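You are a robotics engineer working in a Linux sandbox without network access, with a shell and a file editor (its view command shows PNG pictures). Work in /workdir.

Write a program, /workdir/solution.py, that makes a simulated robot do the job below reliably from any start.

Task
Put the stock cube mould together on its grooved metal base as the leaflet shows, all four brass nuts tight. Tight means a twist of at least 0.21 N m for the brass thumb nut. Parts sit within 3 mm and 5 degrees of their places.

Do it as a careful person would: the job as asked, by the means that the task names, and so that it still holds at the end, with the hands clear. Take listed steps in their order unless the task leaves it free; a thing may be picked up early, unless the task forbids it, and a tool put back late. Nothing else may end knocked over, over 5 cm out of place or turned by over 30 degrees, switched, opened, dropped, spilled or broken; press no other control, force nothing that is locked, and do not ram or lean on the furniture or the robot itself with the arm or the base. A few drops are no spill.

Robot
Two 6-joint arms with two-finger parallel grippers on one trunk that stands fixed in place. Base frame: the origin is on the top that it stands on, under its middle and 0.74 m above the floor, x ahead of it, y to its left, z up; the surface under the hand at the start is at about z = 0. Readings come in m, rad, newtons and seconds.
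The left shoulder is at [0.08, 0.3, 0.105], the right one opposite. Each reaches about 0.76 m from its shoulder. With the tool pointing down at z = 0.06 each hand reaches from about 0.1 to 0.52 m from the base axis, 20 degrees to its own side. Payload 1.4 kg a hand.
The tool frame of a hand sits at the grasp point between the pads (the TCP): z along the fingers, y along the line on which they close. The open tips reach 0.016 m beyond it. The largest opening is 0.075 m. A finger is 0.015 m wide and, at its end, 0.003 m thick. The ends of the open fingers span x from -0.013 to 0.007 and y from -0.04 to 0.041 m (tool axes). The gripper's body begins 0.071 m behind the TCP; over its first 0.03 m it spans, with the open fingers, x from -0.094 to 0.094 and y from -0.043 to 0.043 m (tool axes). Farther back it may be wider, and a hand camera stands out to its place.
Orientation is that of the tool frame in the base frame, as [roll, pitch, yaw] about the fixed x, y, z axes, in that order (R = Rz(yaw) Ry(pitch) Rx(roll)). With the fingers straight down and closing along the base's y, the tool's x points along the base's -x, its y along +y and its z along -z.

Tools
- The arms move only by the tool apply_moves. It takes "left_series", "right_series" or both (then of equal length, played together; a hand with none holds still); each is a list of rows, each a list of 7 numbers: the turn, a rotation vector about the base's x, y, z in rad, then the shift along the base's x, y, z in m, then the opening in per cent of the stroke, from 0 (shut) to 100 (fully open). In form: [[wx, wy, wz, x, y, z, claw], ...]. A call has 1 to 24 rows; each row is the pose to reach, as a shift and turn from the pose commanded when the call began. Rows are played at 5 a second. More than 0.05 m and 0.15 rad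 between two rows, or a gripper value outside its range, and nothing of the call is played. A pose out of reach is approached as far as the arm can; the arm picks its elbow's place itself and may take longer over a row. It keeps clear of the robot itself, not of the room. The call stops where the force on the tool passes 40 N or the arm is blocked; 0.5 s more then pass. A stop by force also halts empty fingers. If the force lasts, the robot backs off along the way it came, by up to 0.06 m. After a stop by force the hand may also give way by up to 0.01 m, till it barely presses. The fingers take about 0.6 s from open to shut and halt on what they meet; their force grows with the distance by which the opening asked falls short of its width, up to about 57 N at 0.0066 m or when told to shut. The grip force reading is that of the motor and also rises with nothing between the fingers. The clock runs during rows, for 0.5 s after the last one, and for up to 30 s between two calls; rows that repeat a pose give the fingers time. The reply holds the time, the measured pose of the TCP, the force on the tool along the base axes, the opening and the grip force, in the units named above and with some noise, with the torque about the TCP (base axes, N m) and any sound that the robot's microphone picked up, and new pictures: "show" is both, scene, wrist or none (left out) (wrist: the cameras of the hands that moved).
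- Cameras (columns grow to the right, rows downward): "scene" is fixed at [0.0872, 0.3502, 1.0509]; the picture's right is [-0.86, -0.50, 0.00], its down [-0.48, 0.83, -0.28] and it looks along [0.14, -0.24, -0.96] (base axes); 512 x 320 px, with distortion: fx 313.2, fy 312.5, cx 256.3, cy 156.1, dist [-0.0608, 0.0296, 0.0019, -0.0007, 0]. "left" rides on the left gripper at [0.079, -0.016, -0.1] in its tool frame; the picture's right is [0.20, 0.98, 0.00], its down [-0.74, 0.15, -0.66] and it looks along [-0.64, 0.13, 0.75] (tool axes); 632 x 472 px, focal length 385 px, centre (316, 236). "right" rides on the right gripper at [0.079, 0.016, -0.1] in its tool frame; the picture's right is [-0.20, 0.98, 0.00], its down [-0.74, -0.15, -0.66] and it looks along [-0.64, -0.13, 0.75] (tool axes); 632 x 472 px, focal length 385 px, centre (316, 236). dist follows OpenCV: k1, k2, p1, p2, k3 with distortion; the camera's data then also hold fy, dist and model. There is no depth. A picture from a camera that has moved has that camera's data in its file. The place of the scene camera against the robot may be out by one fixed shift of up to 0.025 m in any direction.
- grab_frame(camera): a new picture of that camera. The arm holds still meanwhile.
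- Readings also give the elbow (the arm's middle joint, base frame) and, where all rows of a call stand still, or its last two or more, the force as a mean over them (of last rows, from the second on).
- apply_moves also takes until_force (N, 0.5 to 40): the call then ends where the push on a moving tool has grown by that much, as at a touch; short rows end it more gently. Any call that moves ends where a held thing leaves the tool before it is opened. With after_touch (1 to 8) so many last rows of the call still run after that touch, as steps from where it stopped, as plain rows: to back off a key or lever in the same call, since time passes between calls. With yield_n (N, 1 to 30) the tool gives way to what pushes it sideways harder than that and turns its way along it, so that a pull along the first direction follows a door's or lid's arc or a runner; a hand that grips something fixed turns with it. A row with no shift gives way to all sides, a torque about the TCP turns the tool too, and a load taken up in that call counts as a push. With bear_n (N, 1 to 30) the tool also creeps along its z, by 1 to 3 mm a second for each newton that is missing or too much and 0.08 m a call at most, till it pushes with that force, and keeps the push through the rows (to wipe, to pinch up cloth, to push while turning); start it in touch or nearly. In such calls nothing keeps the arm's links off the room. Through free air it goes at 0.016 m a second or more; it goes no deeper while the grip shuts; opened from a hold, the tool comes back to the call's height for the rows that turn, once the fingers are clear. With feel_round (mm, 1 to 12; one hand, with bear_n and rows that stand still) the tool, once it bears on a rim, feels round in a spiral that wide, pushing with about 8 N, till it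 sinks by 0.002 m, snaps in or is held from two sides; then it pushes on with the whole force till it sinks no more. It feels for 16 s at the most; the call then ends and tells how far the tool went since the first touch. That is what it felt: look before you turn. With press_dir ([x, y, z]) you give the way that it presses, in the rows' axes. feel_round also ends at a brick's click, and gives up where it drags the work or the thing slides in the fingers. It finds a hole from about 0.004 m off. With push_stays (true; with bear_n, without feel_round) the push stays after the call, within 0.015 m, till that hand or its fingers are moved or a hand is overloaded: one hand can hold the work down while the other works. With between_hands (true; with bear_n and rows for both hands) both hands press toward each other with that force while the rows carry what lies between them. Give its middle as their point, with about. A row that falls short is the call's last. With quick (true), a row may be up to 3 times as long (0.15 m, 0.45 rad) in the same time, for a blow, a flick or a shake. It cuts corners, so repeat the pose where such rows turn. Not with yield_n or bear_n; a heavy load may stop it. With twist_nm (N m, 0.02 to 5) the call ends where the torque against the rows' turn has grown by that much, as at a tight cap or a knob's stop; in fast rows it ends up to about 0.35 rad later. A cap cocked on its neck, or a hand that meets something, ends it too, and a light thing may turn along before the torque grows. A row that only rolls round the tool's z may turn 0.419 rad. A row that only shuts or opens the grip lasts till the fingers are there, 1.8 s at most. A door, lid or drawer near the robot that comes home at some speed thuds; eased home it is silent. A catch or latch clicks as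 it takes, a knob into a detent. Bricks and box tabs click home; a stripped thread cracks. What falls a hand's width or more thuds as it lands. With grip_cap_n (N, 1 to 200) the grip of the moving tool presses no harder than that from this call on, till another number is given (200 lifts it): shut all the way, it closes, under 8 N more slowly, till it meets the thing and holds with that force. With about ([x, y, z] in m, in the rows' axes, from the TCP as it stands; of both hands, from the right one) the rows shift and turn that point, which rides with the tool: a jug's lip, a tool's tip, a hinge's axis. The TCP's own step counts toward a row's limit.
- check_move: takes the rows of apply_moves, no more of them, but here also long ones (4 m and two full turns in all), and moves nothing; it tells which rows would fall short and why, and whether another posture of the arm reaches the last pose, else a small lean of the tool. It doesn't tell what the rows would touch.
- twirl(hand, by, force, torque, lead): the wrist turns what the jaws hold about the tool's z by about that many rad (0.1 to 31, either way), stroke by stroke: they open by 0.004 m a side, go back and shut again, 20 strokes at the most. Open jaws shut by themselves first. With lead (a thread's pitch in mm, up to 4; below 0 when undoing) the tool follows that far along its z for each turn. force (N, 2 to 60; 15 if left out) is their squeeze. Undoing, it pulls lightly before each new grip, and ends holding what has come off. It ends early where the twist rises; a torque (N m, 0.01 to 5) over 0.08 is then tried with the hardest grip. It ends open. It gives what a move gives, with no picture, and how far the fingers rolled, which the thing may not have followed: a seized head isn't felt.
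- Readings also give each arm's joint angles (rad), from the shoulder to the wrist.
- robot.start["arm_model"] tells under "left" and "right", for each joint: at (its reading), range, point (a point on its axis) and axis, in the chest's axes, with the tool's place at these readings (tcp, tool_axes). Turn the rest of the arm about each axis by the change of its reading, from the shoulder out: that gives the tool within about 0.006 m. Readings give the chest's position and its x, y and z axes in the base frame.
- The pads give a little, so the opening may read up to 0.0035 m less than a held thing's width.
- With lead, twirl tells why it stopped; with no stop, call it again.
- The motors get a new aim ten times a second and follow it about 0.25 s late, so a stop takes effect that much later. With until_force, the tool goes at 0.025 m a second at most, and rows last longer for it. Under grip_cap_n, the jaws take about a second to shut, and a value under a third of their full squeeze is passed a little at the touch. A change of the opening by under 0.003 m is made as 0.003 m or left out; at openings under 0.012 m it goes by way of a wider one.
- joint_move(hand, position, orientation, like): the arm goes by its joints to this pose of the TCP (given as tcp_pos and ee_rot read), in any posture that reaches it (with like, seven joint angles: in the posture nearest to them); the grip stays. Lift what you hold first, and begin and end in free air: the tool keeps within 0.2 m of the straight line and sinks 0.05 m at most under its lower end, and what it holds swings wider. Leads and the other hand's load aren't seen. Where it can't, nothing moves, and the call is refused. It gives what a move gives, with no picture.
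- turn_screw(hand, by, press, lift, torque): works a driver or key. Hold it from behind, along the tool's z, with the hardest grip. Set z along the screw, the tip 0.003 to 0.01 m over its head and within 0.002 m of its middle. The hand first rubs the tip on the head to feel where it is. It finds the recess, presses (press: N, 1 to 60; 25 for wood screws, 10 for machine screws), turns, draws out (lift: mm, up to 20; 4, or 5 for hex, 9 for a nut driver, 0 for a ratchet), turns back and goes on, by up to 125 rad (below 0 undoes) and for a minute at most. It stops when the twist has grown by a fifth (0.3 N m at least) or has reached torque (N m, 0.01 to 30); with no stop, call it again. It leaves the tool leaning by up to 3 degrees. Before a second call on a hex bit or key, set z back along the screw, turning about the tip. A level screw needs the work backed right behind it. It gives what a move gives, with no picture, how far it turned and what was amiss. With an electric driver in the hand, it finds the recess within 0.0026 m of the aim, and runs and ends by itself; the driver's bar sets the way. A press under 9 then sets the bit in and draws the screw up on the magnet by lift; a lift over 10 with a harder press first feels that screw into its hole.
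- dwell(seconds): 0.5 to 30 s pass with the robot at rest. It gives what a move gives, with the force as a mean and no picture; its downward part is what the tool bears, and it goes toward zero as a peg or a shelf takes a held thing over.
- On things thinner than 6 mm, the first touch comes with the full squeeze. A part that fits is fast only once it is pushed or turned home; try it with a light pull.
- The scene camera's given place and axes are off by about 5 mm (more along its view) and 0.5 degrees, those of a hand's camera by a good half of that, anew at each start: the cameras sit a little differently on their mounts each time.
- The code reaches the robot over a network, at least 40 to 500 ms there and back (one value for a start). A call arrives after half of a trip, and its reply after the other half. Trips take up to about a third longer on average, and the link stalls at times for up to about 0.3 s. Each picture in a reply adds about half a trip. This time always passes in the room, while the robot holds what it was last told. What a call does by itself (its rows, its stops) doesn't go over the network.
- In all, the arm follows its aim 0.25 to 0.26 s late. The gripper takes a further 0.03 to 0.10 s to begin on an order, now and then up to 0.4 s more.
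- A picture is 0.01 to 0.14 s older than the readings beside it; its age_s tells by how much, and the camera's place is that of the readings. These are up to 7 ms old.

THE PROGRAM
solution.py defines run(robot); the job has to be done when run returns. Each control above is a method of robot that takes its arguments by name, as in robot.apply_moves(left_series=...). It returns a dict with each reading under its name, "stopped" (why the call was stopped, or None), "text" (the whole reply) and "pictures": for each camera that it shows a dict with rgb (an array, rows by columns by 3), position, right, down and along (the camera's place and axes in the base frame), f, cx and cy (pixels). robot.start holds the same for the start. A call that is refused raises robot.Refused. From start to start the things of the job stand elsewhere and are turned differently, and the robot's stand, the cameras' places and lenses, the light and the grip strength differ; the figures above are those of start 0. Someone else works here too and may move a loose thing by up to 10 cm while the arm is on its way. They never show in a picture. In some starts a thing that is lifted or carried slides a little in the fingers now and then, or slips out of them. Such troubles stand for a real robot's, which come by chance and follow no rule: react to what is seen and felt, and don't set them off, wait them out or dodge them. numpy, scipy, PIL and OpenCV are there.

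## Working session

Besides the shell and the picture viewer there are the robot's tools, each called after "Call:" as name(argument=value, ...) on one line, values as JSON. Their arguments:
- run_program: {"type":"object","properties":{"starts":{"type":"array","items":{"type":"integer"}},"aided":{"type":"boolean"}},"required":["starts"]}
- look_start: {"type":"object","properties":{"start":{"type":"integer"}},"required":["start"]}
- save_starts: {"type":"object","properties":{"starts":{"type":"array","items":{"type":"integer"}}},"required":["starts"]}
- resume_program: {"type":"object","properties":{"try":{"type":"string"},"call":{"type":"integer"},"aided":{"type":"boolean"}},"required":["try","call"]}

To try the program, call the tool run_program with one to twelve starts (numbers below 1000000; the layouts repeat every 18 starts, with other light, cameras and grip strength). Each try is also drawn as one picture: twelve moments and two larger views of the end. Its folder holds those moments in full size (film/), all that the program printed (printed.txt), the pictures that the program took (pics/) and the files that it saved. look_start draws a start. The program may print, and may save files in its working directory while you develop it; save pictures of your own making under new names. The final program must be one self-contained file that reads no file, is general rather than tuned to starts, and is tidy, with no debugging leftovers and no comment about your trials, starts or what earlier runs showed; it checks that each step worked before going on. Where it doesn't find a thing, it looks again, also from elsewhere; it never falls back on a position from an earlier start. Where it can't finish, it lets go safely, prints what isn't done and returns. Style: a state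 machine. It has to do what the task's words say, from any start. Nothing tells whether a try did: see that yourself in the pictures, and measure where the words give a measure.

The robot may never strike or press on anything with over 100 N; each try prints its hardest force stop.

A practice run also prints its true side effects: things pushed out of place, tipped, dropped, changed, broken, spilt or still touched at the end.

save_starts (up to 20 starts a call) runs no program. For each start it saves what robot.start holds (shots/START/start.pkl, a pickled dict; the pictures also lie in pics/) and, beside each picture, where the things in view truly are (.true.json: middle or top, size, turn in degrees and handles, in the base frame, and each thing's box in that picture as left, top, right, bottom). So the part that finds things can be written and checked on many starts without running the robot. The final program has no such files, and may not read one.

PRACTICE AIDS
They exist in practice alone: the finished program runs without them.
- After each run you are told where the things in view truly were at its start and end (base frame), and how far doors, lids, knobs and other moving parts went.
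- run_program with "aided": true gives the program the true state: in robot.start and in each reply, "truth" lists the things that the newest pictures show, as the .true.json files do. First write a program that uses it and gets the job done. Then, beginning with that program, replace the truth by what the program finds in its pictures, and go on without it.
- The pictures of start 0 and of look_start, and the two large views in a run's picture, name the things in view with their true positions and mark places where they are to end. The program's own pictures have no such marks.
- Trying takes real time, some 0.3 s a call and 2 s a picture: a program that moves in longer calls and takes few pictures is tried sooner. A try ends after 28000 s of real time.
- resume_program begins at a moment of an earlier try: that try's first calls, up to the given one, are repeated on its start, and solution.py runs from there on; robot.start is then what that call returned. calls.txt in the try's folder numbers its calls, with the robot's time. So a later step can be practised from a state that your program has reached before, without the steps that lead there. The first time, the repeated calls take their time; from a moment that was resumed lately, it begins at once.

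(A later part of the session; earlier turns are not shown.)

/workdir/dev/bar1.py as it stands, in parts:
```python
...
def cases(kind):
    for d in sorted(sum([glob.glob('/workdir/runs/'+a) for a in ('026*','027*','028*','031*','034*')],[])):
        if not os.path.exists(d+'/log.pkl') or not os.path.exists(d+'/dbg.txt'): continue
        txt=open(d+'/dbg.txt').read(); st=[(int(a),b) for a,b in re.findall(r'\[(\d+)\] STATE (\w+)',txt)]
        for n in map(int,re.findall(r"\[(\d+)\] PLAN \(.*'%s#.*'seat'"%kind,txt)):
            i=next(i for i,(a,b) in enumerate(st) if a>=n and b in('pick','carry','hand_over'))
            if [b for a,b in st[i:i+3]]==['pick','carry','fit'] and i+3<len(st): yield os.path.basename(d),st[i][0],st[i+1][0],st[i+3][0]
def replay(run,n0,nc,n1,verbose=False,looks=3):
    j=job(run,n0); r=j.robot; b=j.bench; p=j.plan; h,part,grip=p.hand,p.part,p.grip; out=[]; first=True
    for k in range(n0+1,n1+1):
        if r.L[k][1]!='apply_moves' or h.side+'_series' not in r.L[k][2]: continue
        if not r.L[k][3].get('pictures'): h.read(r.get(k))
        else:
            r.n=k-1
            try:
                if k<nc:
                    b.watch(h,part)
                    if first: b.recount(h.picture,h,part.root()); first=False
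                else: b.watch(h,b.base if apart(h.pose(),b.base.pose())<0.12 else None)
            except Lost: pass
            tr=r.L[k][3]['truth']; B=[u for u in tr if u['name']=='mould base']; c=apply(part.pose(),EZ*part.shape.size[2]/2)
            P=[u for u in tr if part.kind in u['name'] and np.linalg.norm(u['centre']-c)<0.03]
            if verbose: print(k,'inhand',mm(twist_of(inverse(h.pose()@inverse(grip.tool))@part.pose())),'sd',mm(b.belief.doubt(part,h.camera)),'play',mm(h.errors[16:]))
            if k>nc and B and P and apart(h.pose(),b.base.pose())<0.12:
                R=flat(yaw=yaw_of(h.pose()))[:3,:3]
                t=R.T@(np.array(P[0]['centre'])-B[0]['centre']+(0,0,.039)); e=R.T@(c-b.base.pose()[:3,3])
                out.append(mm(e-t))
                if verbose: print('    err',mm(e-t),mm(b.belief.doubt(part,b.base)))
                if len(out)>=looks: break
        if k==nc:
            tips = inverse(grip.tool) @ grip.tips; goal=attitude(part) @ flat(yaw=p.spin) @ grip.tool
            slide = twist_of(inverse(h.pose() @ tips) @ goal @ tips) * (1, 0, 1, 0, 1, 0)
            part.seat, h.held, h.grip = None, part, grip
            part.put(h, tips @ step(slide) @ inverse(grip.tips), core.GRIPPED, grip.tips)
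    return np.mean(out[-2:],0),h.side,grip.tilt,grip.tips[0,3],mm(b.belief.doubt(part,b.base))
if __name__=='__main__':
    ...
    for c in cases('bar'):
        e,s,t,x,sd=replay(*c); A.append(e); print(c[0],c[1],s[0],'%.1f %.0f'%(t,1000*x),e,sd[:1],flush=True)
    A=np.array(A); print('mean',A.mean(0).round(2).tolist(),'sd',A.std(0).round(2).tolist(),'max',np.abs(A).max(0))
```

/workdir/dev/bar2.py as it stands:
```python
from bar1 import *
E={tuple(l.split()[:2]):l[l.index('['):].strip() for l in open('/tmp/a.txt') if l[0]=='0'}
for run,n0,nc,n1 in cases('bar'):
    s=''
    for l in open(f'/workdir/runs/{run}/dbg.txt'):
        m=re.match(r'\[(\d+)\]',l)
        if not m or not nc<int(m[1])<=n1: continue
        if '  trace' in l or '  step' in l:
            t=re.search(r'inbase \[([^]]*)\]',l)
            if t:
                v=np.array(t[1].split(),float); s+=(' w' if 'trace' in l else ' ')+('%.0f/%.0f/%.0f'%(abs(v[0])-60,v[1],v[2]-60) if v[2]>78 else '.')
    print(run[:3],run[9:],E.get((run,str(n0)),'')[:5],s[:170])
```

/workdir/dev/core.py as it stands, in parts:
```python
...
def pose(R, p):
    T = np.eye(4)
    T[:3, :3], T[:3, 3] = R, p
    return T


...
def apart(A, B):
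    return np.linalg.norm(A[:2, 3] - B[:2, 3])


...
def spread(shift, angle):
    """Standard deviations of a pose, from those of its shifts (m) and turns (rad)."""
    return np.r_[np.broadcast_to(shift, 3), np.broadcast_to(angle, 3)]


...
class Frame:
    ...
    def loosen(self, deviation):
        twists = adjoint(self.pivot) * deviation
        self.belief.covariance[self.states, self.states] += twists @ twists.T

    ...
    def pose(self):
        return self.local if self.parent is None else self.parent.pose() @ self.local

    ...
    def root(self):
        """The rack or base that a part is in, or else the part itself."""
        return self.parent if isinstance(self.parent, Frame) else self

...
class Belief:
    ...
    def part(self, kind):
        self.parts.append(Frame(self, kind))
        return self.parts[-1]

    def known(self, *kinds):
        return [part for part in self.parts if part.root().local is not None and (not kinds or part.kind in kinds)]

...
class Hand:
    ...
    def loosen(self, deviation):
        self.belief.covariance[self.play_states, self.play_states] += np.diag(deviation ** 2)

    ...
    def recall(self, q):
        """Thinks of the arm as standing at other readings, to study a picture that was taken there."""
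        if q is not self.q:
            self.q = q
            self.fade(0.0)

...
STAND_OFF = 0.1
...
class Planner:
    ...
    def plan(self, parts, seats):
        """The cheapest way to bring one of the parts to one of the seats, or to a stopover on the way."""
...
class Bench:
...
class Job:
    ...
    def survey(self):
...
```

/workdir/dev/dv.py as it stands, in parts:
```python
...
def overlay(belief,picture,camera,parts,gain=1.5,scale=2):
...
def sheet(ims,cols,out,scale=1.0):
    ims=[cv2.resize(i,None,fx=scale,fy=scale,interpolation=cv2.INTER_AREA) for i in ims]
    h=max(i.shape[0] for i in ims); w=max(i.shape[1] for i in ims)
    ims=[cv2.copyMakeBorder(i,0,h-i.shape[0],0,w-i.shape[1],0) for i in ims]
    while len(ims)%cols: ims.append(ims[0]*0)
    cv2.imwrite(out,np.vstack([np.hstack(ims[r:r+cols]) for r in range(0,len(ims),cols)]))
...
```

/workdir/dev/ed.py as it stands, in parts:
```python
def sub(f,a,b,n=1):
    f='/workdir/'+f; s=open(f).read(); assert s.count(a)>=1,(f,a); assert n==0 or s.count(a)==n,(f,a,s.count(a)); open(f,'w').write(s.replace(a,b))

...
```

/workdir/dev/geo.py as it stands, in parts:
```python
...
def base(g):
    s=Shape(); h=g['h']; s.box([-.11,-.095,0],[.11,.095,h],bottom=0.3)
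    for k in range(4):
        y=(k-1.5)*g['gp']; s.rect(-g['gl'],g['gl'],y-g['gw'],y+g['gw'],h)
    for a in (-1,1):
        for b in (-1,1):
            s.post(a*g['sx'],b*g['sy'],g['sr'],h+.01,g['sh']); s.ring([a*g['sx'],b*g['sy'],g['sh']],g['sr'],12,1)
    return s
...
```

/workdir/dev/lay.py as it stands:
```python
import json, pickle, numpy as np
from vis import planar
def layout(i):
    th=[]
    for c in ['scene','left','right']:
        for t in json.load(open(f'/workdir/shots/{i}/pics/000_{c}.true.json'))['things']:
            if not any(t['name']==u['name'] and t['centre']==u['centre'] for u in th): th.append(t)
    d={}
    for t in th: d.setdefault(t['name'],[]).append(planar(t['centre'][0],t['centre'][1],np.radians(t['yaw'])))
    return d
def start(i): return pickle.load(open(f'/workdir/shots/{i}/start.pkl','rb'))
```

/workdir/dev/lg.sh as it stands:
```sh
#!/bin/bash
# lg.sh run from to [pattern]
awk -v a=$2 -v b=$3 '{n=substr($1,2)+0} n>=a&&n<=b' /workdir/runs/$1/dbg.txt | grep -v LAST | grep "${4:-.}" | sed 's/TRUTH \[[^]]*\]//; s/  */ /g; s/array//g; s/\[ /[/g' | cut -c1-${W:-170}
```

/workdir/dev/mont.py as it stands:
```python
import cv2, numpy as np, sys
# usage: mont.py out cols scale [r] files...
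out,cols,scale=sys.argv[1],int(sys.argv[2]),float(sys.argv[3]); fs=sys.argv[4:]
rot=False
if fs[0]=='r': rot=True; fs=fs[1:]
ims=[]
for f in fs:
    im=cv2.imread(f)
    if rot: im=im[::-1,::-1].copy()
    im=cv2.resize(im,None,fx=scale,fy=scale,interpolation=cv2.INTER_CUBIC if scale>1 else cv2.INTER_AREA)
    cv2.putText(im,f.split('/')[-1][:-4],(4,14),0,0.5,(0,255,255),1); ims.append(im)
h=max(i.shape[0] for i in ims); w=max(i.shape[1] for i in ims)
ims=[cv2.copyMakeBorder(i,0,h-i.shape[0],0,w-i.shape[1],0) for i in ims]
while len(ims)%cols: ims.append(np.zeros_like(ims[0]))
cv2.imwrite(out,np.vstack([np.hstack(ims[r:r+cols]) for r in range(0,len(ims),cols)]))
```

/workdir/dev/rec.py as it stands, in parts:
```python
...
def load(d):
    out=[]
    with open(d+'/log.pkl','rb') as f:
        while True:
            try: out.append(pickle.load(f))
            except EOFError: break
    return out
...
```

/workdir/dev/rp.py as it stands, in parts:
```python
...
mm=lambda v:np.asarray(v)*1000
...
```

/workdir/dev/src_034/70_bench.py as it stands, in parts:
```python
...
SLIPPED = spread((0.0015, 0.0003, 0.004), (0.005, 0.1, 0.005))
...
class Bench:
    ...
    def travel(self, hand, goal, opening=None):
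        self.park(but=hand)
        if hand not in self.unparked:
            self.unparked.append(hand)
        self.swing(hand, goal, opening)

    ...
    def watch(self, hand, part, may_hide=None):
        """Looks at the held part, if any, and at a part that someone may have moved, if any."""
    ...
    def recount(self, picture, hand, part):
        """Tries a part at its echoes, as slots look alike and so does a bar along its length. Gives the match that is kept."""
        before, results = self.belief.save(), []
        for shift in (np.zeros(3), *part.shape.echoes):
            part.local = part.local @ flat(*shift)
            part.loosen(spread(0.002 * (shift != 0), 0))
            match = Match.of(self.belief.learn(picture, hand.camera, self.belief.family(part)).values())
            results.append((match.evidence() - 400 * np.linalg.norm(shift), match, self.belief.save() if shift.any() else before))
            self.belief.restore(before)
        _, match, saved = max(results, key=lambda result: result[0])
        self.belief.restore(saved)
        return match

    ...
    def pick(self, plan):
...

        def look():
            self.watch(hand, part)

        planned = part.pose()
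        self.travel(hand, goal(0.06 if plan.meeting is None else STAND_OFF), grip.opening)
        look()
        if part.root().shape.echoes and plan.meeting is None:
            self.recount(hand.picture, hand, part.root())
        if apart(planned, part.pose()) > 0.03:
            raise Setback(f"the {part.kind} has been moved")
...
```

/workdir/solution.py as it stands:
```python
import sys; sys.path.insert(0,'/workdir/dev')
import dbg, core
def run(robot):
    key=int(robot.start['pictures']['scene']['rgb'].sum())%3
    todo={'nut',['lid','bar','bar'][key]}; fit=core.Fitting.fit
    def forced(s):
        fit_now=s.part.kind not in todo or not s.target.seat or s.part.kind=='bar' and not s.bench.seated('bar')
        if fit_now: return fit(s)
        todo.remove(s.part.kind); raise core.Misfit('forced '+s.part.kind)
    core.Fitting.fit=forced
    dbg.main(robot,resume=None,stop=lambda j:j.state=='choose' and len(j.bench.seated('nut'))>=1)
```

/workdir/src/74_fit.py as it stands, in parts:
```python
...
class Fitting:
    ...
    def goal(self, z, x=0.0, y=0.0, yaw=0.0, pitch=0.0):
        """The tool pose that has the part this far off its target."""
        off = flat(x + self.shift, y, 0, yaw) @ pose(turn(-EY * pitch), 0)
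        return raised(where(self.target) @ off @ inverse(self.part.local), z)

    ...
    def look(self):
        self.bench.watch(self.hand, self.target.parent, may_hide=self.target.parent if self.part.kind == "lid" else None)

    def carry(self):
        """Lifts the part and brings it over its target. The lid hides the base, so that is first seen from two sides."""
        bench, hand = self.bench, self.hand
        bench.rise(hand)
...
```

```bash
cd /workdir; cp dev/src_034/../core.py /tmp/core_035.py; cat dev/src_034/*.py > solution.py; cd dev; sed -i "s/for a in ('026\*','027\*','028\*','031\*','034\*')/for a in os.environ.get('RUNS','035*').split()/" bar1.py; OMP_NUM_THREADS=1 timeout 550 python3 bar1.py "pass" 2>&1 | tee /tmp/a.txt | tail -25; python3 bar2.py | cut -c1-150
```

```text
035_start316 500 l 0.2 -30 [ 1.7 -0.2 -0.8] [0.5]
035_start370 432 r 0.1 -30 [ 0.1 -0.1  0.9] [0.6]
035_start370 475 r 0.2 -30 [ 2.  -0.6 -1.3] [0.5]
035_start370 500 l 0.2 -30 [ 1.2 -0.5 -0. ] [0.5]
035_start411 827 l 0.2 -30 [ 2.6  0.2 -0.3] [0.4]
035_start411 865 l 0.2 -30 [-1.  -0.2 -0.1] [0.5]
035_start411 1054 l 0.0 -30 [-1.9 -0.5  0.5] [0.4]
035_start414 428 l 0.4 -30 [-8.1 -0.9  2.2] [0.5]
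035_start414 544 l 0.0 -30 [-0.2 -0.2  1. ] [0.4]
035_start414 597 l 0.0 -30 [1.7 0.1 0.1] [0.5]
035_start414 623 l 0.2 -30 [ 0.8 -0.8 -0.1] [0.4]
035_start415 435 r 0.1 -30 [ 0.7 -0.1  0.3] [0.5]
035_start415 466 l 0.2 -30 [ 0.3 -0.8  0.2] [0.4]
035_start417 411 l 0.0 -30 [ 0.3 -0.6  0.7] [0.3]
035_start417 442 r 0.0 -30 [-0.2 -0.3 -0.3] [0.6]
035_start417 464 l 0.3 -30 [ 0.2 -0.4 -0.3] [0.4]
035_start423 375 r 0.0 -30 [-1.  -0.4  0.4] [0.4]
035_start423 407 r 0.3 50 [-1.5  0.3  0.3] [1.2]
035_start423 438 l 0.3 -30 [ 0.9 -0.  -0.5] [0.5]
035_start426 452 r 0.1 -30 [-0.7  0.1  0.5] [0.5]
035_start426 500 r 0.3 -30 [-0.2  0.1  0.2] [0.5]
035_start426 530 l 0.0 -30 [ 1.1 -0.3  0.2] [0.4]
035_start428 380 r 0.4 -30 [-0.9 -0.7 -0.2] [0.4]
035_start428 413 l 0.0 -30 [ 0.8  0.4 -0.5] [0.5]
mean [0.04, -0.26, 0.06] sd [1.94, 0.37, 0.7] max [8.1 0.9 2.2]
035 197 [-0.6  0/0/26 0/0/21 . . . . .
035 197 [-0.7  1/1/22 1/1/19 . . . w. .
035 316 [1.    -1/-1/22 -1/-1/19 . . . . .
035 316 [ 2.7 
035 316 [ 1.7  0/-1/27 w0/-1/19 . . .
035 370 [ 0.1  0/1/24 0/1/22 1/-0/19 . . . . . . .
035 370 [ 2.  
035 370 [ 1.2  -2/-0/24 . . . .
035 411 [ 2.6  -1/0/22 -1/0/22 w. . . . . . . .
035 411 [-1.  
035 411 [-1.9  1/1/23 . . . . .
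035 414 [-8.1  1/9/24 w0/11/24 1/11/24 w0/14/25 2/11/25 w2/19/24 1/18/25 1/13/24 w2/16/24 2/16/24 w3/19/24 3/19/24 w4/18/23 3/19/23 -0/6/24 w0/9/25 1/
035 414 [-0.2  . . . .
035 414 [1.7  
035 414 [ 0.8  0/-1/21 . . . .
035 415 [ 0.7  -1/1/25 . . . w. . .
035 415 [ 0.3  1/-0/20 . . . . .
035 417 [ 0.3  0/-0/21 . . . .
035 417 [-0.2 
035 417 [ 0.2  -0/-1/24 w1/-2/24 -1/0/26 w-0/-4/26 -1/0/28 w-2/-5/29 1/-2/31 -0/-4/25 w2/-2/25 2/-4/25 w1/-8/25 0/-6/25 w-5/-6/28 -2/-4/29 0/2/24 w-2/
035 423 [-1.   -2/-1/26 -1/0/21 . . . . .
035 423 [-1.5 
035 423 [ 0.9  1/-1/22 . . . .
035 426 [-0.7  1/-0/21 w0/-0/20 -1/1/20 w. . . . . w. . . . .
035 426 [-0.2 
035 426 [ 1.1  0/-1/27 1/2/24 1/0/20 . . . . . w. .
035 428 [-0.9  0/-1/27 1/-0/19 . . .
035 428 [ 0.8  1/0/19 . . . . .
```

```bash
cd /workdir; grep -n "SETBACK\|HUNT\|FORGET\|PLAN.*lid\|confirm\|CONFIRM" runs/035_start411/dbg.txt | cut -d: -f2- | cut -c1-210 | tail -42
```

```text
[517] HUNT lid#1 [ 442. -118.] 22s False
[559] HUNT lid#1 [ 347.6 -255.3] 13s False
[569] HUNT lid#1 [ 434.9 -121.2] 22s False
[577] HUNT lid#1 [366.8  21.1] 22s ('mid [ 448.4 -144.4    6.5] x [  2.6 100.    0. ] z [  0.   0. 100.]', None, True, 'TRUTH [0.461, -0.136, 0.018] inbase [246.  93.  18.] yaw 90.0 tilt 0 [0.0, 0.035]')
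[577] PLAN (1.6, 'right', 'lid#1', 'tilt', 0.6, array([ 0.,  0., 16.]), 'seat', '', '', array([ 0.,  0., 41.])) 0.1s
[584] SETBACK the lid isn't where it was
[584] FORGET lid#1 [ 449.9 -143.6    0. ]
[597] HUNT lid#1 [ 449.9 -143.6] 21s False
[607] HUNT lid#1 [ 442. -118.] 23s False
[661] HUNT lid#1 [ 428.5 -302.2] 16s False
[671] HUNT lid#1 [ 439.2 -118.4] 22s False
[679] HUNT lid#1 [323.3 -45.8] 23s ('mid [ 445.3 -143.5    6.5] x [  2.7 100.    0. ] z [  0.   0. 100.]', None, True, 'TRUTH [0.461, -0.136, 0.018] inbase [246.  93.  18.] yaw 90.0 tilt 0 [0.0, 0.035]')
[679] PLAN (1.97, 'right', 'lid#1', 'tilt', 0.6, array([ 0.,  0., 16.]), 'seat', '', '', array([ 0.,  0., 41.])) 0.1s
[683] SETBACK the lid has been moved
[684] PLAN (1.33, 'left', 'lid#1', 'tilt', 0.5, array([ 0.,  0., 16.]), 'seat', '', '', array([ 0.,  0., 41.])) 0.1s
[688] SETBACK the lid has been moved
[689] PLAN (2.88, 'right', 'lid#1', 'tilt', 0.4, array([ 0.,  0., 16.]), 'seat', '', '', array([ 0.,  0., 41.])) 0.1s
[696] SETBACK the lid isn't where it was
[696] FORGET lid#1 [ 449.2 -133.4   -0. ]
[709] HUNT lid#1 [ 449.2 -133.4] 21s False
[719] HUNT lid#1 [ 442. -118.] 22s False
[758] HUNT lid#1 [584.6 -48.1] 11s False
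[764] HUNT lid#1 [ 455.4 -293.3] 14s False
[774] HUNT lid#1 [ 439.7 -122. ] 22s False
[782] HUNT lid#1 [307.7 -58.8] 22s ('mid [ 444.9 -145.9    6.5] x [ 3.4 99.9  0. ] z [  0.   0. 100.]', None, True, 'TRUTH [0.461, -0.136, 0.018] inbase [246.  93.  18.] yaw 90.0 tilt 0 [0.0, 0.035]')
[782] PLAN (3.06, 'right', 'lid#1', 'tilt', 0.5, array([ 0.,  0., 16.]), 'seat', '', '', array([ 0.,  0., 41.])) 0.1s
[786] SETBACK the lid has been moved
[787] PLAN (3.38, 'left', 'lid#1', 'tilt', 0.6, array([ 0.,  0., 16.]), 'seat', '', '', array([ 0.,  0., 41.])) 0.1s
[885] SETBACK forced bar
[915] SETBACK right arm: stopped in row 7 (right hand): the held thing left the tool; the commanded pose is now the measured one
[916] FORGET bar#4 [319.5 -14.4 127.1]
[930] HUNT bar#4 [319.5 -14.4] 19s False
[942] HUNT bar#4 [241.2 -47.3] 15s False
[957] HUNT bar#4 [244. -64.] 16s False
[966] HUNT bar#4 [246.  -47.7] 15s False
[975] HUNT bar#4 [464. 156.] 22s False
[984] HUNT bar#4 [352. -40.] 13s False
[992] HUNT bar#4 [398.1 243.9] 22s False
[1033] HUNT bar#4 [ 306.3 -103.4] 14s False
[1045] HUNT bar#4 [238.1 -46.8] 14s False
[1054] HUNT bar#4 [249.   41.5] 21s ('mid [248.  -52.5  21.3] x [-97.6 -15.9  15.2] z [16.8 -8.7 98.2]', None, False, 'TRUTH [0.261, -0.049, 0.021] inbase [ 159. -107.   21.] yaw -169.0 tilt 170 [0.0, 0.042]')
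[1103] SETBACK forced nut
```

```bash
cd /workdir; grep "SETBACK\|HUNT\|FORGET\|PLAN.*lid" runs/035_start411/dbg.txt | cut -c1-150 | head -6; n=$(grep -m1 "PLAN.*lid" runs/035_start411/dbg.txt | sed 's/^\[\([0-9]*\)\].*/\1/'); dev/lg.sh 035_start411 $n $((n+22)) | cut -c1-170 | head -44; dev/lg.sh 035_start411 0 70 | grep -i "l[0-9]*:0\|lid" | cut -c1-170 | head
```

```text
[358] PLAN (0.66, 'right', 'lid#1', 'tilt', 0.5, array([ 0.,  0., 16.]), 'seat', '', '', array([ 0.,  0., 41.])) 0.1s
[362] SETBACK the lid isn't where it was
[362] FORGET lid#1 [ 437.  -122.6    0. ]
[379] HUNT lid#1 [ 437.  -122.6] 28s False
[391] HUNT lid#1 [ 442. -126.] 25s False
[438] HUNT lid#1 [363.2 -71.2] 23s False
[358] obs l OK b943:0.91 c94:0.95 0.4s F [0.9 0.7 -1.2] op 16.1
[358] INSPECT cross slat#14 [-0.2 0.3 -0.2 1.6 -0.9 -1.4] inbase [-75. 0. 34.] yaw 0.0 tilt 0 [0.02, 0.048]
[358] STATE progress 856s
[358] STATE choose 856s
[358] STATE consider 856s
[358] PLAN (0.66, 'right', 'lid#1', 'tilt', 0.5, ([0., 0., 16.]), 'seat', '', '', ([0., 0., 41.])) 0.1s
[358] STATE pick 856s
[359] travel left [0.6 -2.2 -0.3 -181.3 37.5 -6.1]
[361] travel right [0.4 -5.4 -1.3 -9.8 -0.5 2. ]
[362] obs r FAIL l126:0.19 | l123:0.14 | l116:0.48 | l131:0.20 2.0s F [3.2 0.5 0.4] op 33.9
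[362] SETBACK the lid isn't where it was
[362] STATE recover 865s
[362] FORGET lid#1 [437. -122.6 0. ]
[363] go [1.3 -0.8 0.9 -2. -6.7 -0.4] F [-3. -0.1 -1.4]
[363] STATE choose 866s
[363] STATE search 866s
[365] travel right [1.1 -1.7 0.4 234.6 47. 11.5]
[368] travel right [-1.5 -2.3 -1.7 -12.4 0.3 -14.7]
[371] travel right [2.4 -0.4 1.7 232.1 36.1 22.2]
[373] travel left [-0.5 -0.2 -2.1 7.6 -2.9 5. ]
[376] travel left [0.9 0.5 0. -176.9 34.8 -6.3]
[378] travel right [-0.7 -2.9 1.7 -6.5 -11.8 -23.5]
[379] obs r FAIL b757:0.39 | b906:0.41 1.4s F [0.3 -0.3 0.2] op 74.8
[379] obs l OK b709:0.67 | b712:0.68 0.7s F [0.8 0.9 1. ] op 74.8
[379] POOR bar#4:119:0.33 bar#5:171:0.36
[379] obs r FAIL b1064:0.43 | b1200:0.45 0.8s F [0.3 -0.3 0.2] op 74.8
[379] obs r FAIL b763:0.38 | b772:0.43 0.6s F [0.3 -0.3 0.2] op 74.8
[379] obs l OK b709:0.67 | b714:0.67 0.4s F [0.8 0.9 1. ] op 74.8
[379] POOR bar#4:119:0.31 bar#5:171:0.36
[379] obs r FAIL b1139:0.43 | b1146:0.46 0.6s F [0.3 -0.3 0.2] op 74.8
[379] cand -0.00 merit 0.32 176:0.26 188:0.51 178:0.31 mid [443.8 -122.3 34.6] x [1.6 100. 1.4] z [-37.4 -0.7 92.7]
[379] cand -0.00 merit 0.26 174:0.32 187:0.34 173:0.33 mid [435.6 -125.7 45.8] x [-5.8 99.3 9.9] z [-42.2 -11.4 89.9]
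[379] cand -0.00 merit 0.36 191:0.31 210:0.63 194:0.31 mid [443.4 -129.7 9.9] x [1.1 100. 2.1] z [1.6 -2.1 100. ]
[379] cand 0.00 merit 0.34 194:0.35 216:0.67 196:0.36 mid [442.6 -131.6 9.1] x [0.5 100. 2.3] z [-1.4 -2.3 100. ]
[379] cand -0.00 merit 0.37 177:0.24 188:0.54 181:0.33 mid [439.1 -122.4 37.7] x [3.4 99.9 -0.9] z [-34.5 2. 93.8]
[379] cand -0.00 merit 0.36 85:0.07 59:0.36 85:0.57 mid [438.2 -123.2 48.4] x [-10.3 99.5 0.9] z [54.5 6.3 -83.6]
[379] cand 0.00 merit 0.35 191:0.33 216:0.70 192:0.34 mid [438.1 -129.1 14.7] x [2.4 100. 0.1] z [1.4 -0.1 100. ]
[379] cand 0.00 merit 0.35 87:0.65 95:0.48 87:0.60 mid [436.4 -127.1 45.2] x [-8.3 99.7 0.1] z [43.7 3.7 -89.9]
[379] cand 0.00 merit 0.34 88:0.56 98:0.47 88:0.40 mid [448. -124.4 33. ] x [-12.5 99. 7. ] z [35.5 11.1 -92.8]
[379] cand -0.00 merit 0.40 88:0.34 106:0.40 88:0.44 mid [444.4 -122. 37.3] x [0.7 100. -2.4] z [41.7 -2.5 -90.9]
[379] cand 0.00 merit 0.36 88:0.38 116:0.57 105:0.51 mid [436.8 -122. 37.8] x [4.4 99.9 -2.8] z [36.7 -4.2 -92.9]
[379] cand 0.00 merit 0.35 184:0.44 212:0.49 187:0.41 mid [439.7 -124.5 11.6] x [-7.2 99.5 7.4] z [1.1 -7.4 99.7]
[379] cand 0.00 merit 0.02 59:0.40 45:0.66 90:0.38 mid [360.3 100.5 47.3] x [3.5 99.9 0.9] z [2.6 -1. 100. ]
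[379] HUNT lid#1 [437. -122.6] 28s False
[44] obs r OK l153:0.72 | l154:0.74 1.9s F [1.6 0.8 -1.2] op 75.0
[44] confirm lid [418. -126.] [([431.9, -121.8])]
[44] obs r OK l79:0.63 | l80:0.69 1.4s F [1.6 0.8 -1.2] op 75.0
[44] obs r OK l154:0.74 | l154:0.75 0.8s F [1.6 0.8 -1.2] op 75.0
[44] obs r OK l50:0.71 | l51:0.72 1.4s F [1.6 0.8 -1.2] op 75.0
[44] obs l OK l936:0.90 1.2s F [-0.4 -0.9 -1.8] op 75.0
[44] obs l OK l507:0.90 1.2s F [-0.4 -0.9 -1.8] op 75.0
[44] obs r OK l59:0.67 | l61:0.77 1.4s F [1.6 0.8 -1.2] op 75.0
[44] obs r OK l80:0.64 | l79:0.72 0.7s F [1.6 0.8 -1.2] op 75.0
[44] obs l OK l505:0.89 1.1s F [-0.4 -0.9 -1.8] op 75.0
```

```bash
cd /workdir; dev/lg.sh 035_start411 0 75 | grep -v "travel\|obs l" | cut -c1-120 | sed 's/ F \[.*//' | head -60; ls runs/035_start411/ov | head -20 | tr '\n' ' '
```

```text
[0] STATE survey 0s
[0] obs r OK f87:0.92 0.4s
[44] confirm base [354. 122.] [([369.6, 121.3])]
[44] obs r OK l153:0.72 | l154:0.74 1.9s
[44] confirm lid [418. -126.] [([431.9, -121.8])]
[44] obs r OK l79:0.63 | l80:0.69 1.4s
[44] obs r OK l154:0.74 | l154:0.75 0.8s
[44] obs r OK l50:0.71 | l51:0.72 1.4s
[44] recount 937:0.90 813:0.73 1006:0.73 -> 0.90
[44] confirm long rack [266. 370.] [([271., 370.])]
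[44] obs r OK l59:0.67 | l61:0.77 1.4s
[44] obs r OK l80:0.64 | l79:0.72 0.7s
[44] obs r OK b190:0.74 | b190:0.75 1.0s
[44] recount 190:0.75 189:0.38 188:0.40 190:0.44 189:0.44 189:0.48 189:0.51 189:0.52 190:0.57 190:0.60 189:0.65 188:0.73
[44] confirm bar [284. -136.] [([290.5, -141.5])]
[44] obs r OK b138:0.81 0.6s
[44] recount 138:0.81 165:0.35 165:0.37 165:0.39 166:0.41 166:0.44 167:0.45 164:0.48 155:0.57 147:0.65 146:0.62 136:0.69
[44] confirm bar [332. -116.] [([290.8, -141.7]), ([332.5, -114.9])]
[44] POOR bar#4:136:0.57 bar#5:59:0.57
[44] POOR bar#5:126:0.55
[44] obs r OK l250:0.84 0.9s
[44] obs r OK b672:0.59 | b674:0.60 1.0s
[44] POOR base#0:267:0.33
[44] obs r OK l452:0.68 | l451:0.71 0.8s
[44] obs r OK l312:0.62 | l310:0.71 0.8s
[44] POOR lid#1:56:0.36
[44] obs r OK l54:0.66 | l56:0.81 1.2s
[44] obs r FAIL b0:0.00 0.0s
[44] obs r OK n85:0.84 0.2s
[44] confirm nut [228. -44.] [([228.1, -44.1])]
[44] obs r OK n84:0.88 0.2s
[44] confirm nut [240. -228.] [([228. , -44.1]), ([241.7, -230.6])]
[44] obs r OK n85:0.83 0.9s
[44] confirm nut [156. 4.] [([227.6, -43.9]), ([240.7, -230.3]), ([155.4, 0.8])]
[44] POOR bar#4:141:0.47 nut#6:86:0.44 nut#8:85:0.40
[44] confirm nut [500. 76.] [([227.2, -44.1]), ([240.6, -230.5]), ([154.8, 0.3]), ([499. , 77.9])]
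[44] POOR bar#4:142:0.52 nut#6:86:0.51 nut#8:85:0.40
[44] obs r OK l501:0.85 0.2s
[44] obs r OK l641:0.75 | l640:0.76 1.0s
[44] POOR lid#1:82:0.53
[44] obs r OK l619:0.77 | l621:0.77 1.0s
[44] obs r OK l393:0.77 | l390:0.80 1.0s
[48] recount 939:0.93 927:0.73 940:0.73 -> 0.93
[48] confirm cross rack [482. 370.] [([480. , 370.3])]
[48] STATE choose 172s
[48] STATE consider 172s
[48] PLAN (0.3, 'left', 'long slat#10', 'tilt', 0.0, ([0., 0., 20.]), 'seat', '', '', ([0., -45., 12.])) 1.8s
[48] STATE pick 174s
[50] recount 611:0.91 573:0.68 592:0.67 -> 0.91
[51] go [1. 0.8 0.8 1.8 -3.7 -5.1]
[53] go [-0.6 -1.5 -2.1 -0.3 4.6 6.4]
[55] open 0 -> 0.004 58.7
[55] STATE carry 187s
[56] go [0.4 -0.8 1.8 0.8 -0.6 -0.8]
[57] rel [-275.5 -95.6 34.1 -6.3 1. 280.9] inbase [-275. -50. 63.] yaw -74.0 tilt 0 [0.045, 0.081]
[59] POOR bar#4:130:0.34 bar#5:79:0.24 nut#6:66:0.38
[59] rel [-0.6 -0.6 47.8 -2.5 -0.9 5.1] inbase [0. 45. 77.] yaw -90.0 tilt 0 [0.059, 0.096]
[59] STATE fit 200s
[60] go [-1.2 -2.1 3.6 -3.2 -3.7 -4.4]
[61] POOR bar#4:118:0.39 bar#5:58:0.27
0000.jpg 0044.jpg 0048.jpg 0050.jpg 0052.jpg 0054.jpg 0057.jpg 0059.jpg 0061.jpg 0065.jpg 0068.jpg 0073.jpg 0077.jpg 0080.jpg 0082.jpg 0084.jpg 0087.jpg 0090.jpg 0092.jpg 0094.jpg 
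```

```bash
cd /workdir/dev; cat sv.py | head -40; sed -n 20,41p dbg.py; sed -n 60,72p dbg.py; grep -n "^def " dv.py
```

```text
from rp import *
import sys,time
from lay import layout
names={'base':'mould base','lid':'mould lid','bar':'clamp bar','nut':'brass thumb nut','long slat':'long slat','cross slat':'cross slat'}
def survey(run):
    F=Fake('/workdir/runs/'+run,0); j=Job(F); b=j.bench; views=[]; tr={}
    for h in b.hands: h.calibrate(F.start['pictures'][h.side])
    b.glance(F.start['pictures']['scene'])
    for n in range(0,60):
        if n not in F.L or len(views)==14: break
        e=F.L[n]
        for t in e[3].get('truth') or []: tr.setdefault(t['name'],set()).add(tuple(t['centre'][:2]))
        if n==0 or e[1]!='apply_moves': continue
        h=b.hands['right_series' in e[2]]; F.n=n-1
        if e[2].get('show'): views.append(b.view(h))
        else: h.read(e[3])
    b.discover(views); return j,tr
if __name__=='__main__':
  for run in sys.argv[1:]:
    t=time.time(); j,tr=survey(run); b=j.bench
    e={k:[round(1000*min(np.linalg.norm(p.pose()[:2,3]-c) for c in tr[v])) for p in b.belief.known(k)] for k,v in names.items()}
    print(run,f'{time.time()-t:.0f}s',e,b.missing(),[(k,[mm(T[:2,3]).tolist() for m,T in sorted(b.hints[k],key=lambda h:-h[0]) if not b.taken(T)][:2]) for k in b.missing()])
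    for o in [j,j.bench,*j.bench.hands]: o.robot=None
    for h in b.hands: h.reply=None
    pickle.dump(j,open(f'/tmp/sv_{run}.pkl','wb'))
_read=Hand.read
def read(s,reply): _read(s,reply); s.reply=reply; s.grip_force=reply[s.side+'_grasp_force']
Hand.read=read
_learn=Belief.learn
def learn(s,picture,camera,parts):
    m=_learn(s,picture,camera,parts); G.ms.append(m); return m
Belief.learn=learn
_obs=Belief.observe
def observe(s,picture,camera,parts,need,*a,**k):
    G.ms=[]; t=time.time(); r=_obs(s,picture,camera,parts,need,*a,**k); h=camera.parent
    txt=' | '.join(' '.join('%s%d:%.2f'%(g[0].kind[0] if g[0].kind else 'f',*(lambda x:(x.points,x.edges))(Match.of([m[p] for p in g]))) for g in need) for m in G.ms)
    log('   obs',h.side[0],'OK' if r else 'FAIL',txt,f'{time.time()-t:.1f}s','F',h.force,'op',round(h.opening*1000,1))
    if G.ov:
        n=G.job.robot._n-1+G.off; cv2.imwrite(f'ov/{n:04d}.jpg',overlay(s,picture,camera,parts,scale=1.5)[:580])
    j=G.job
    if r:
        poor=[f'{name(p)}:{m.points:.0f}:{m.edges:.2f}' for p,m in max(G.ms,key=lambda m:Match.of(m.values()).share()).items() if m.points>25 and m.edges<0.6]
        if poor: log('      POOR',*poor)
    if h.held and j.fitting is not None and j.state in('carry','fit'):
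        log('      rel',mm(twist_of(inverse(where(j.fitting.target))@h.held.pose())),truth(h.held,h.reply))
    return r
Belief.observe=observe
wrapm(Hand,'barred',lambda s,r,t,path,since=0:r and log('  BARRED',s.side,since,mm(s.pose_at(path[-1])[:3,3]),round(1000*min(map(s.leeway,path[since:])))))
_recount=Bench.recount
def recount(s,p,h,rack):
    G.ms=[]; r=_recount(s,p,h,rack); log('  recount',*['%d:%.2f'%(m.points,m.edges) for m in (Match.of(x.values()) for x in G.ms)],'->','%.2f'%r.edges); return r
Bench.recount=recount
_sight=Bench.sight
def sight(s,hand,*a,**k):
    r=_sight(s,hand,*a,**k)
    for p in k.get('alone',()):
        G.last_local[p]=p.local
        if G.job.state=='screw': log('      nut',mm(p.local[:3,3]),truth(p,hand.reply))
    return r
Bench.sight=sight
3:def overlay(belief,picture,camera,parts,gain=1.5,scale=2):
12:def sheet(ims,cols,out,scale=1.0):
18:def from_truth(belief,things,dev=(0.001,0.01)):
31:def plot(x,y,title='',w=420,h=300,line=False):
```

```bash
cd /workdir/dev; cat > sv2.py <<'E'
from rp import *
import sys,time,glob,os
for run in sys.argv[1:]:
    cks=sorted(int(os.path.basename(f)[:4]) for f in glob.glob(f'/workdir/runs/{run}/ck/*.pkl'))
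    for n in (cks[1],cks[-1]):
        j=pickle.load(open(f'/workdir/runs/{run}/ck/{n:04d}.pkl','rb'))
        for h in j.bench.hands:
            print(run,n,h.side[0],'off',mm(h.errors[:6]).round(),'stand',mm(h.errors[6:12]).round(),'sag',mm(h.errors[12:16]).round())
E
python3 sv2.py 035_start411 035_start414 | sed 's/\.//g; s/  */ /g'; python3 - <<'E'
import sys; sys.argv=['x']
from sv import *
import core
views=[]
d=Bench.discover
def disc_(s,v,*a,**k): views.extend(v); return d(s,v,*a,**k)
Bench.discover=disc_
j,tr=survey('035_start411'); b=j.bench
ims=[]
for v in views[7:13]:
    v.hand.recall(v.q); ims.append(overlay(b.belief,v.picture,v.hand.camera,b.belief.known(),gain=1.0,scale=1)[:390])
sheet(ims,3,'/workdir/dev/a.png',0.85)
print({k:[mm(p.pose()[:2,3]) for p in b.belief.known(k)] for k in ('base','lid','bar','nut')})
E
```

```text
035_start411 48 l off [ 14 4 4 -4 58 -61] stand [ -1 -7 0 -5 -12 -22] sag [ 3 6 7 -0]
035_start411 48 r off [ 13 6 -12 -55 -22 89] stand [-17 -12 6 -23 19 29] sag [12 -3 -2 -0]
035_start411 1137 l off [ 16 5 -4 3 64 -53] stand [ -2 -6 -2 -5 -11 -27] sag [23 20 32 48]
035_start411 1137 r off [ 19 -2 -0 -60 -23 101] stand [-16 -15 7 -22 22 39] sag [24 2 20 15]
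035_start414 48 l off [ 1 0 8 -0 -5 -34] stand [ 2 0 -0 -0 -13 0] sag [ 3 9 14 0]
035_start414 48 r off [ -2 8 -7 -70 -8 39] stand [-19 -1 6 -6 8 4] sag [-3 -1 1 0]
035_start414 699 l off [ 2 9 12 -2 -10 -41] stand [ 1 1 1 2 -17 4] sag [28 15 30 36]
035_start414 699 r off [ -8 13 9 -88 -12 35] stand [-20 1 8 -8 -7 1] sag [ 0 44 50 11]
{'base': [array([362.7, 106.2])], 'lid': [array([ 443.2, -133.5])], 'bar': [array([ 296.6, -146.9]), array([ 341. , -122.3])], 'nut': [array([ 241.4, -233.2]), array([236.4, -45.7]), array([166.1,   2.8]), array([501.7,  83.8])]}
```

View /workdir/dev/a.png

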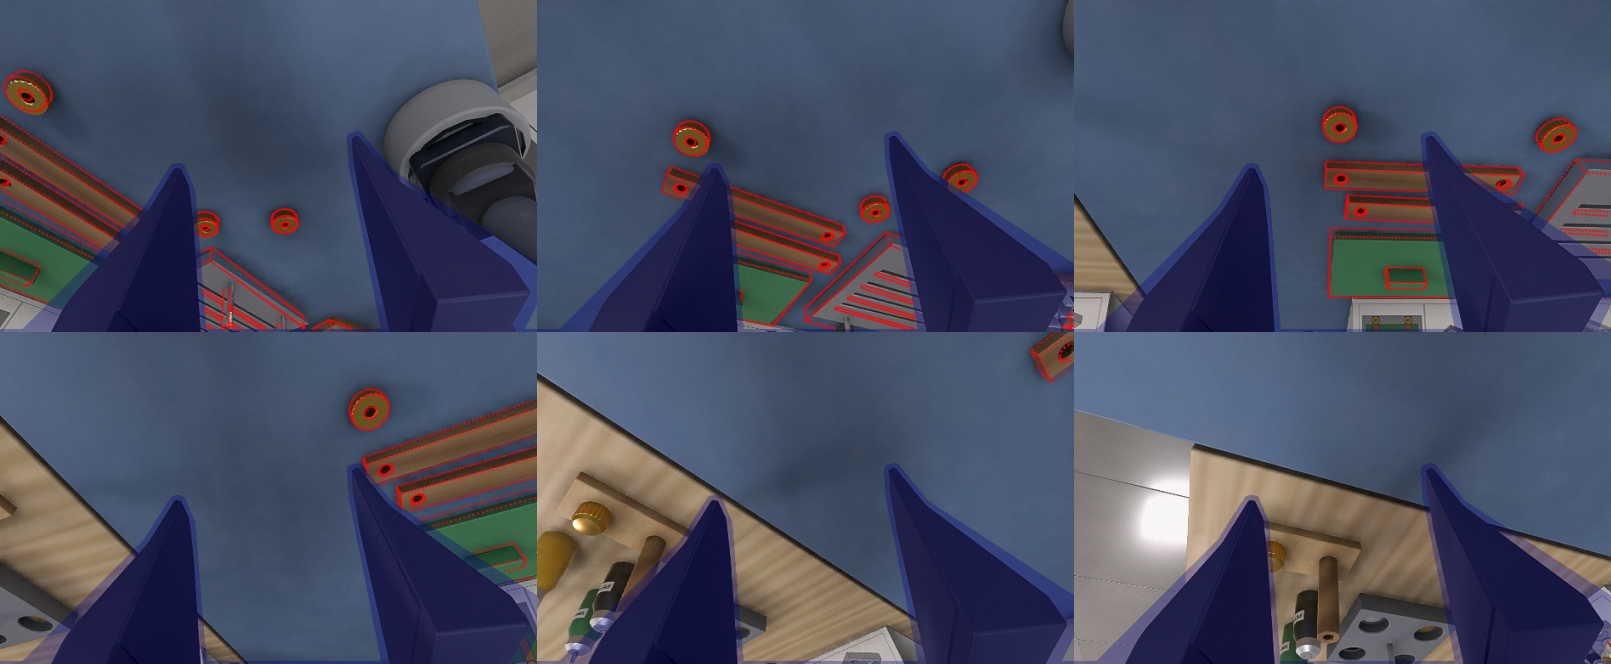

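```bash
cd /workdir; dev/lg.sh 035_start414 428 452 | cut -c1-200 | sed 's/ F \[.*//' | head -40; O=runs/035_start414/ov; python3 dev/mont.py dev/a.png 3 0.55 $(ls $O/*.jpg | awk -F/ '{n=$NF+0; if(n>=429 && n<=449) print}' | head -9)
```

```text
[428] PLAN (1.44, 'left', 'bar#5', 'tilt', 0.4, ([-30., 0., 4.]), 'seat', '', '', ([60., 0., 54.])) 2.4s
[428] STATE pick 977s
[430] travel right [4.3 2.6 0.3 234.3 47.2 13.3]
[433] travel left [2.1 4.6 -1.2 -1.3 2.9 1.2]
[434] obs l OK b137:0.86 0.4s
[434] recount 137:0.87 204:0.57 205:0.57 205:0.60 206:0.62 198:0.63 183:0.67 174:0.68 162:0.75 150:0.78 141:0.83 133:0.81 131:0.79 127:0.79 122:0.76 118:0.73 114:0.75 110
[435] go [-0.3 0.7 -3.4 1.9 1.6 -0.8]
[436] obs l OK b174:0.80 | b178:0.81 1.0s
[437] settle 1 [-0.2 -0.9 2.8 -8. -6.2 0.2]
[438] obs l OK b191:0.78 | b191:0.77 0.9s
[439] go [0.2 -4.2 1.5 -9.8 -1.7 0. ]
[440] obs l OK b199:0.76 | b199:0.80 0.8s
[443] settle 3 [-0.4 -4.1 1.2 -8.5 -1.6 -1.7]
[444] obs l OK b200:0.78 | b200:0.78 0.7s
[447] settle 3 [-0.6 -3.8 1.4 -7.9 0.7 -3. ]
[448] open 0 -> 0.023 57.1
[448] STATE carry 1008s
[449] go [-1.9 14.8 -1.9 66.4 13.4 2.2]
[450] obs l OK b132:0.41 | b129:0.55 | b132:0.69 0.6s
[450] rel [-181.9 -410.4 -5.4 -63.8 -101.2 -1379.1] inbase [359.1 -180.4 54. ] yaw -84.0 tilt 6 [0.038, 0.07]
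[452] travel left [3.2 -0.1 0.8 -0.3 -3.9 4.2]
```

View /workdir/dev/a.png

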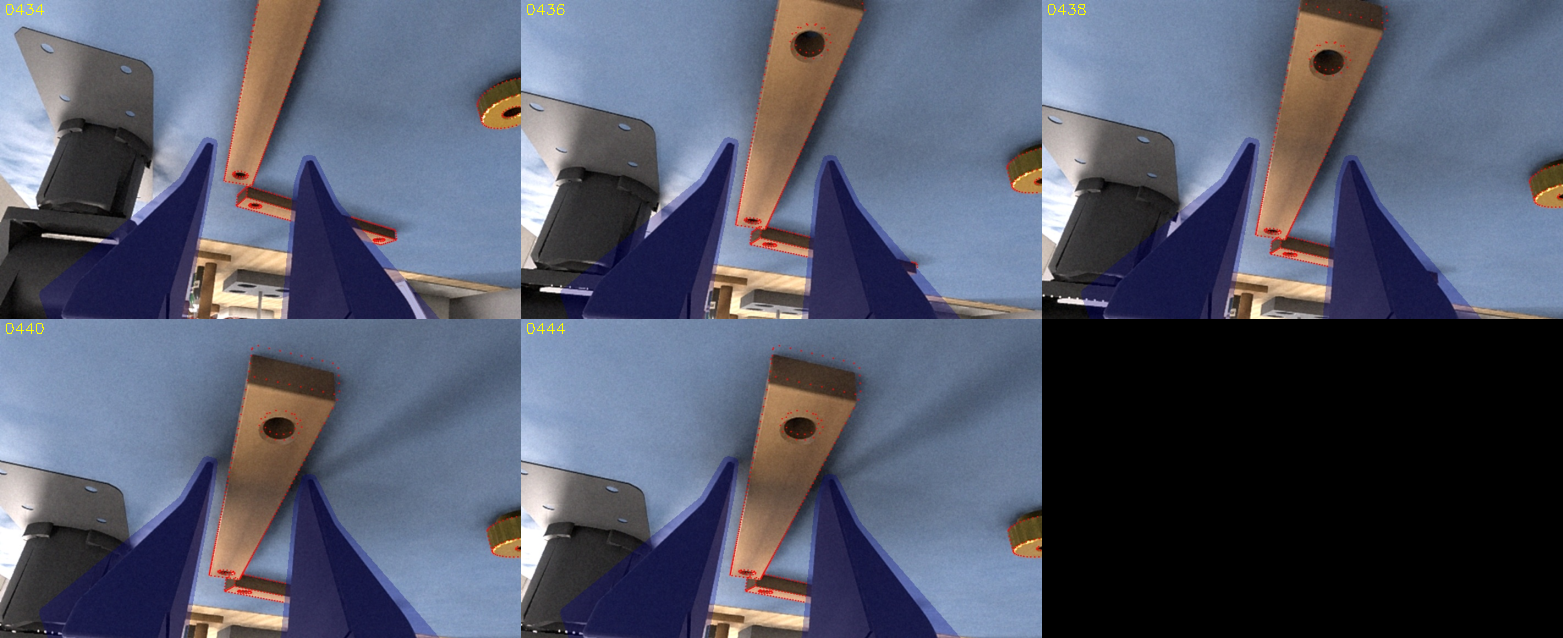

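```bash
cd /workdir; python3 - <<'E'
import sys; sys.path.insert(0,'dev')
from ed import *
sub('src/70_bench.py','''            part.loosen(spread(0.002 * (shift != 0), 0))
''','''            part.loosen(spread(0.002 * (shift != 0), 0) + (part is hand.held) * SLIPPED / 4)
''')
sub('src/70_bench.py','''        def look():
            self.watch(hand, part)

        planned = part.pose()
        self.travel(hand, goal(0.06 if plan.meeting is None else STAND_OFF), grip.opening)
        look()
        if part.root().shape.echoes and plan.meeting is None:
            self.recount(hand.picture, hand, part.root())
''','''        def look(doubtful=part):
            self.watch(hand, part)
            if doubtful.shape.echoes and plan.meeting is None:
                self.recount(hand.picture, hand, doubtful)

        planned = part.pose()
        self.travel(hand, goal(0.06 if plan.meeting is None else STAND_OFF), grip.opening)
        look(part.root())
''')
sub('src/74_fit.py','''if self.part.kind == "lid" else None)

''','''if self.part.kind == "lid" else None)
        if self.part.shape.echoes:
            self.bench.recount(self.hand.picture, self.hand, self.part)

''')
sub('dev/bar1.py','''                    if first: b.recount(h.picture,h,part.root()); first=False
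                else: b.watch(h,b.base if apart(h.pose(),b.base.pose())<0.12 else None)
''','''                    m=b.recount(h.picture,h,part.root())
                else: b.watch(h,b.base if apart(h.pose(),b.base.pose())<0.12 else None); m=b.recount(h.picture,h,part)
                if verbose: print(k,'match %d %.2f'%(m.points,m.edges))
''')
sub('dev/bar1.py',"return np.mean(out[-2:],0),h.side,","return np.mean(out[-2:],0),h.side[0]+' %.2f'%m.edges,")
sub('dev/bar1.py',"c[1],s[0],","c[1],s,")
E
python3 dev/build.py; cd dev; export OMP_NUM_THREADS=1; time (RUNS="035_start1* 035_start3* 035_start411 035_start414" python3 bar1.py pass > /tmp/b1.txt & RUNS="035_start415 035_start417 035_start42*" python3 bar1.py pass > /tmp/b2.txt; wait); cat /tmp/b1.txt /tmp/b2.txt | cut -c10-
```

```text
197 441 r 0.82 0.1 -30 [-0.6 -0.7 -0.1] [0.5]
197 488 r 0.84 0.3 -30 [-0.9 -0.5 -0.1] [0.5]
316 443 r 0.88 0.0 -30 [1.  0.3 0.2] [0.5]
316 477 r 0.90 0.2 -30 [ 2.6  0.1 -1.6] [0.5]
316 500 l 0.84 0.2 -30 [ 1.7 -0.2 -0.7] [0.5]
370 432 r 0.76 0.1 -30 [ 0.4 -0.1  0.7] [0.5]
370 475 r 0.83 0.2 -30 [ 2.6 -0.7 -1.3] [0.5]
370 500 l 0.79 0.2 -30 [ 0.9 -0.5  0.1] [0.5]
411 827 l 0.85 0.2 -30 [ 2.4  0.1 -0.1] [0.4]
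411 865 l 0.84 0.2 -30 [-1.  -0.2 -0.1] [0.5]
411 1054 l 0.86 0.0 -30 [-1.9 -0.5  0.5] [0.4]
414 428 l 0.82 0.4 -30 [-0.7 -0.5  1.4] [0.4]
414 544 l 0.82 0.0 -30 [ 0.2 -0.3  0.9] [0.4]
414 597 l 0.77 0.0 -30 [ 1.8 -0.1  0.9] [0.5]
414 623 l 0.83 0.2 -30 [ 1.  -0.6 -0.3] [0.4]
3, -0.29, 0.03] sd [1.39, 0.3, 0.78] max [2.6 0.7 1.6]
415 435 r 0.83 0.1 -30 [ 0.7 -0.1  0.3] [0.5]
415 466 l 0.81 0.2 -30 [ 0.3 -0.8  0.2] [0.4]
417 411 l 0.86 0.0 -30 [ 0.3 -0.6  0.7] [0.3]
417 442 r 0.88 0.0 -30 [-0.2 -0.3 -0.2] [0.6]
417 464 l 0.85 0.3 -30 [ 0.2 -0.4 -0.3] [0.4]
423 375 r 0.85 0.0 -30 [-1.1 -0.4  0.4] [0.4]
423 407 r 0.84 0.3 50 [ 2.7 -0.2 -0.1] [1.5]
423 438 l 0.90 0.3 -30 [ 0.9 -0.  -0.4] [0.5]
426 452 r 0.69 0.1 -30 [-0.7  0.1  0.5] [0.5]
426 500 r 0.81 0.3 -30 [ 0.7 -0.2 -0.7] [0.5]
426 530 l 0.75 0.0 -30 [ 1.2 -0.3  0.3] [0.4]
428 380 r 0.80 0.4 -30 [-0.8 -0.7 -0.2] [0.4]
428 413 l 0.83 0.0 -30 [ 0.7  0.4 -0.3] [0.5]
7, -0.28, 0.0] sd [0.95, 0.33, 0.4] max [2.7 0.8 0.7]
real	2m38.911s
user	4m46.777s
sys	0m1.914s
```

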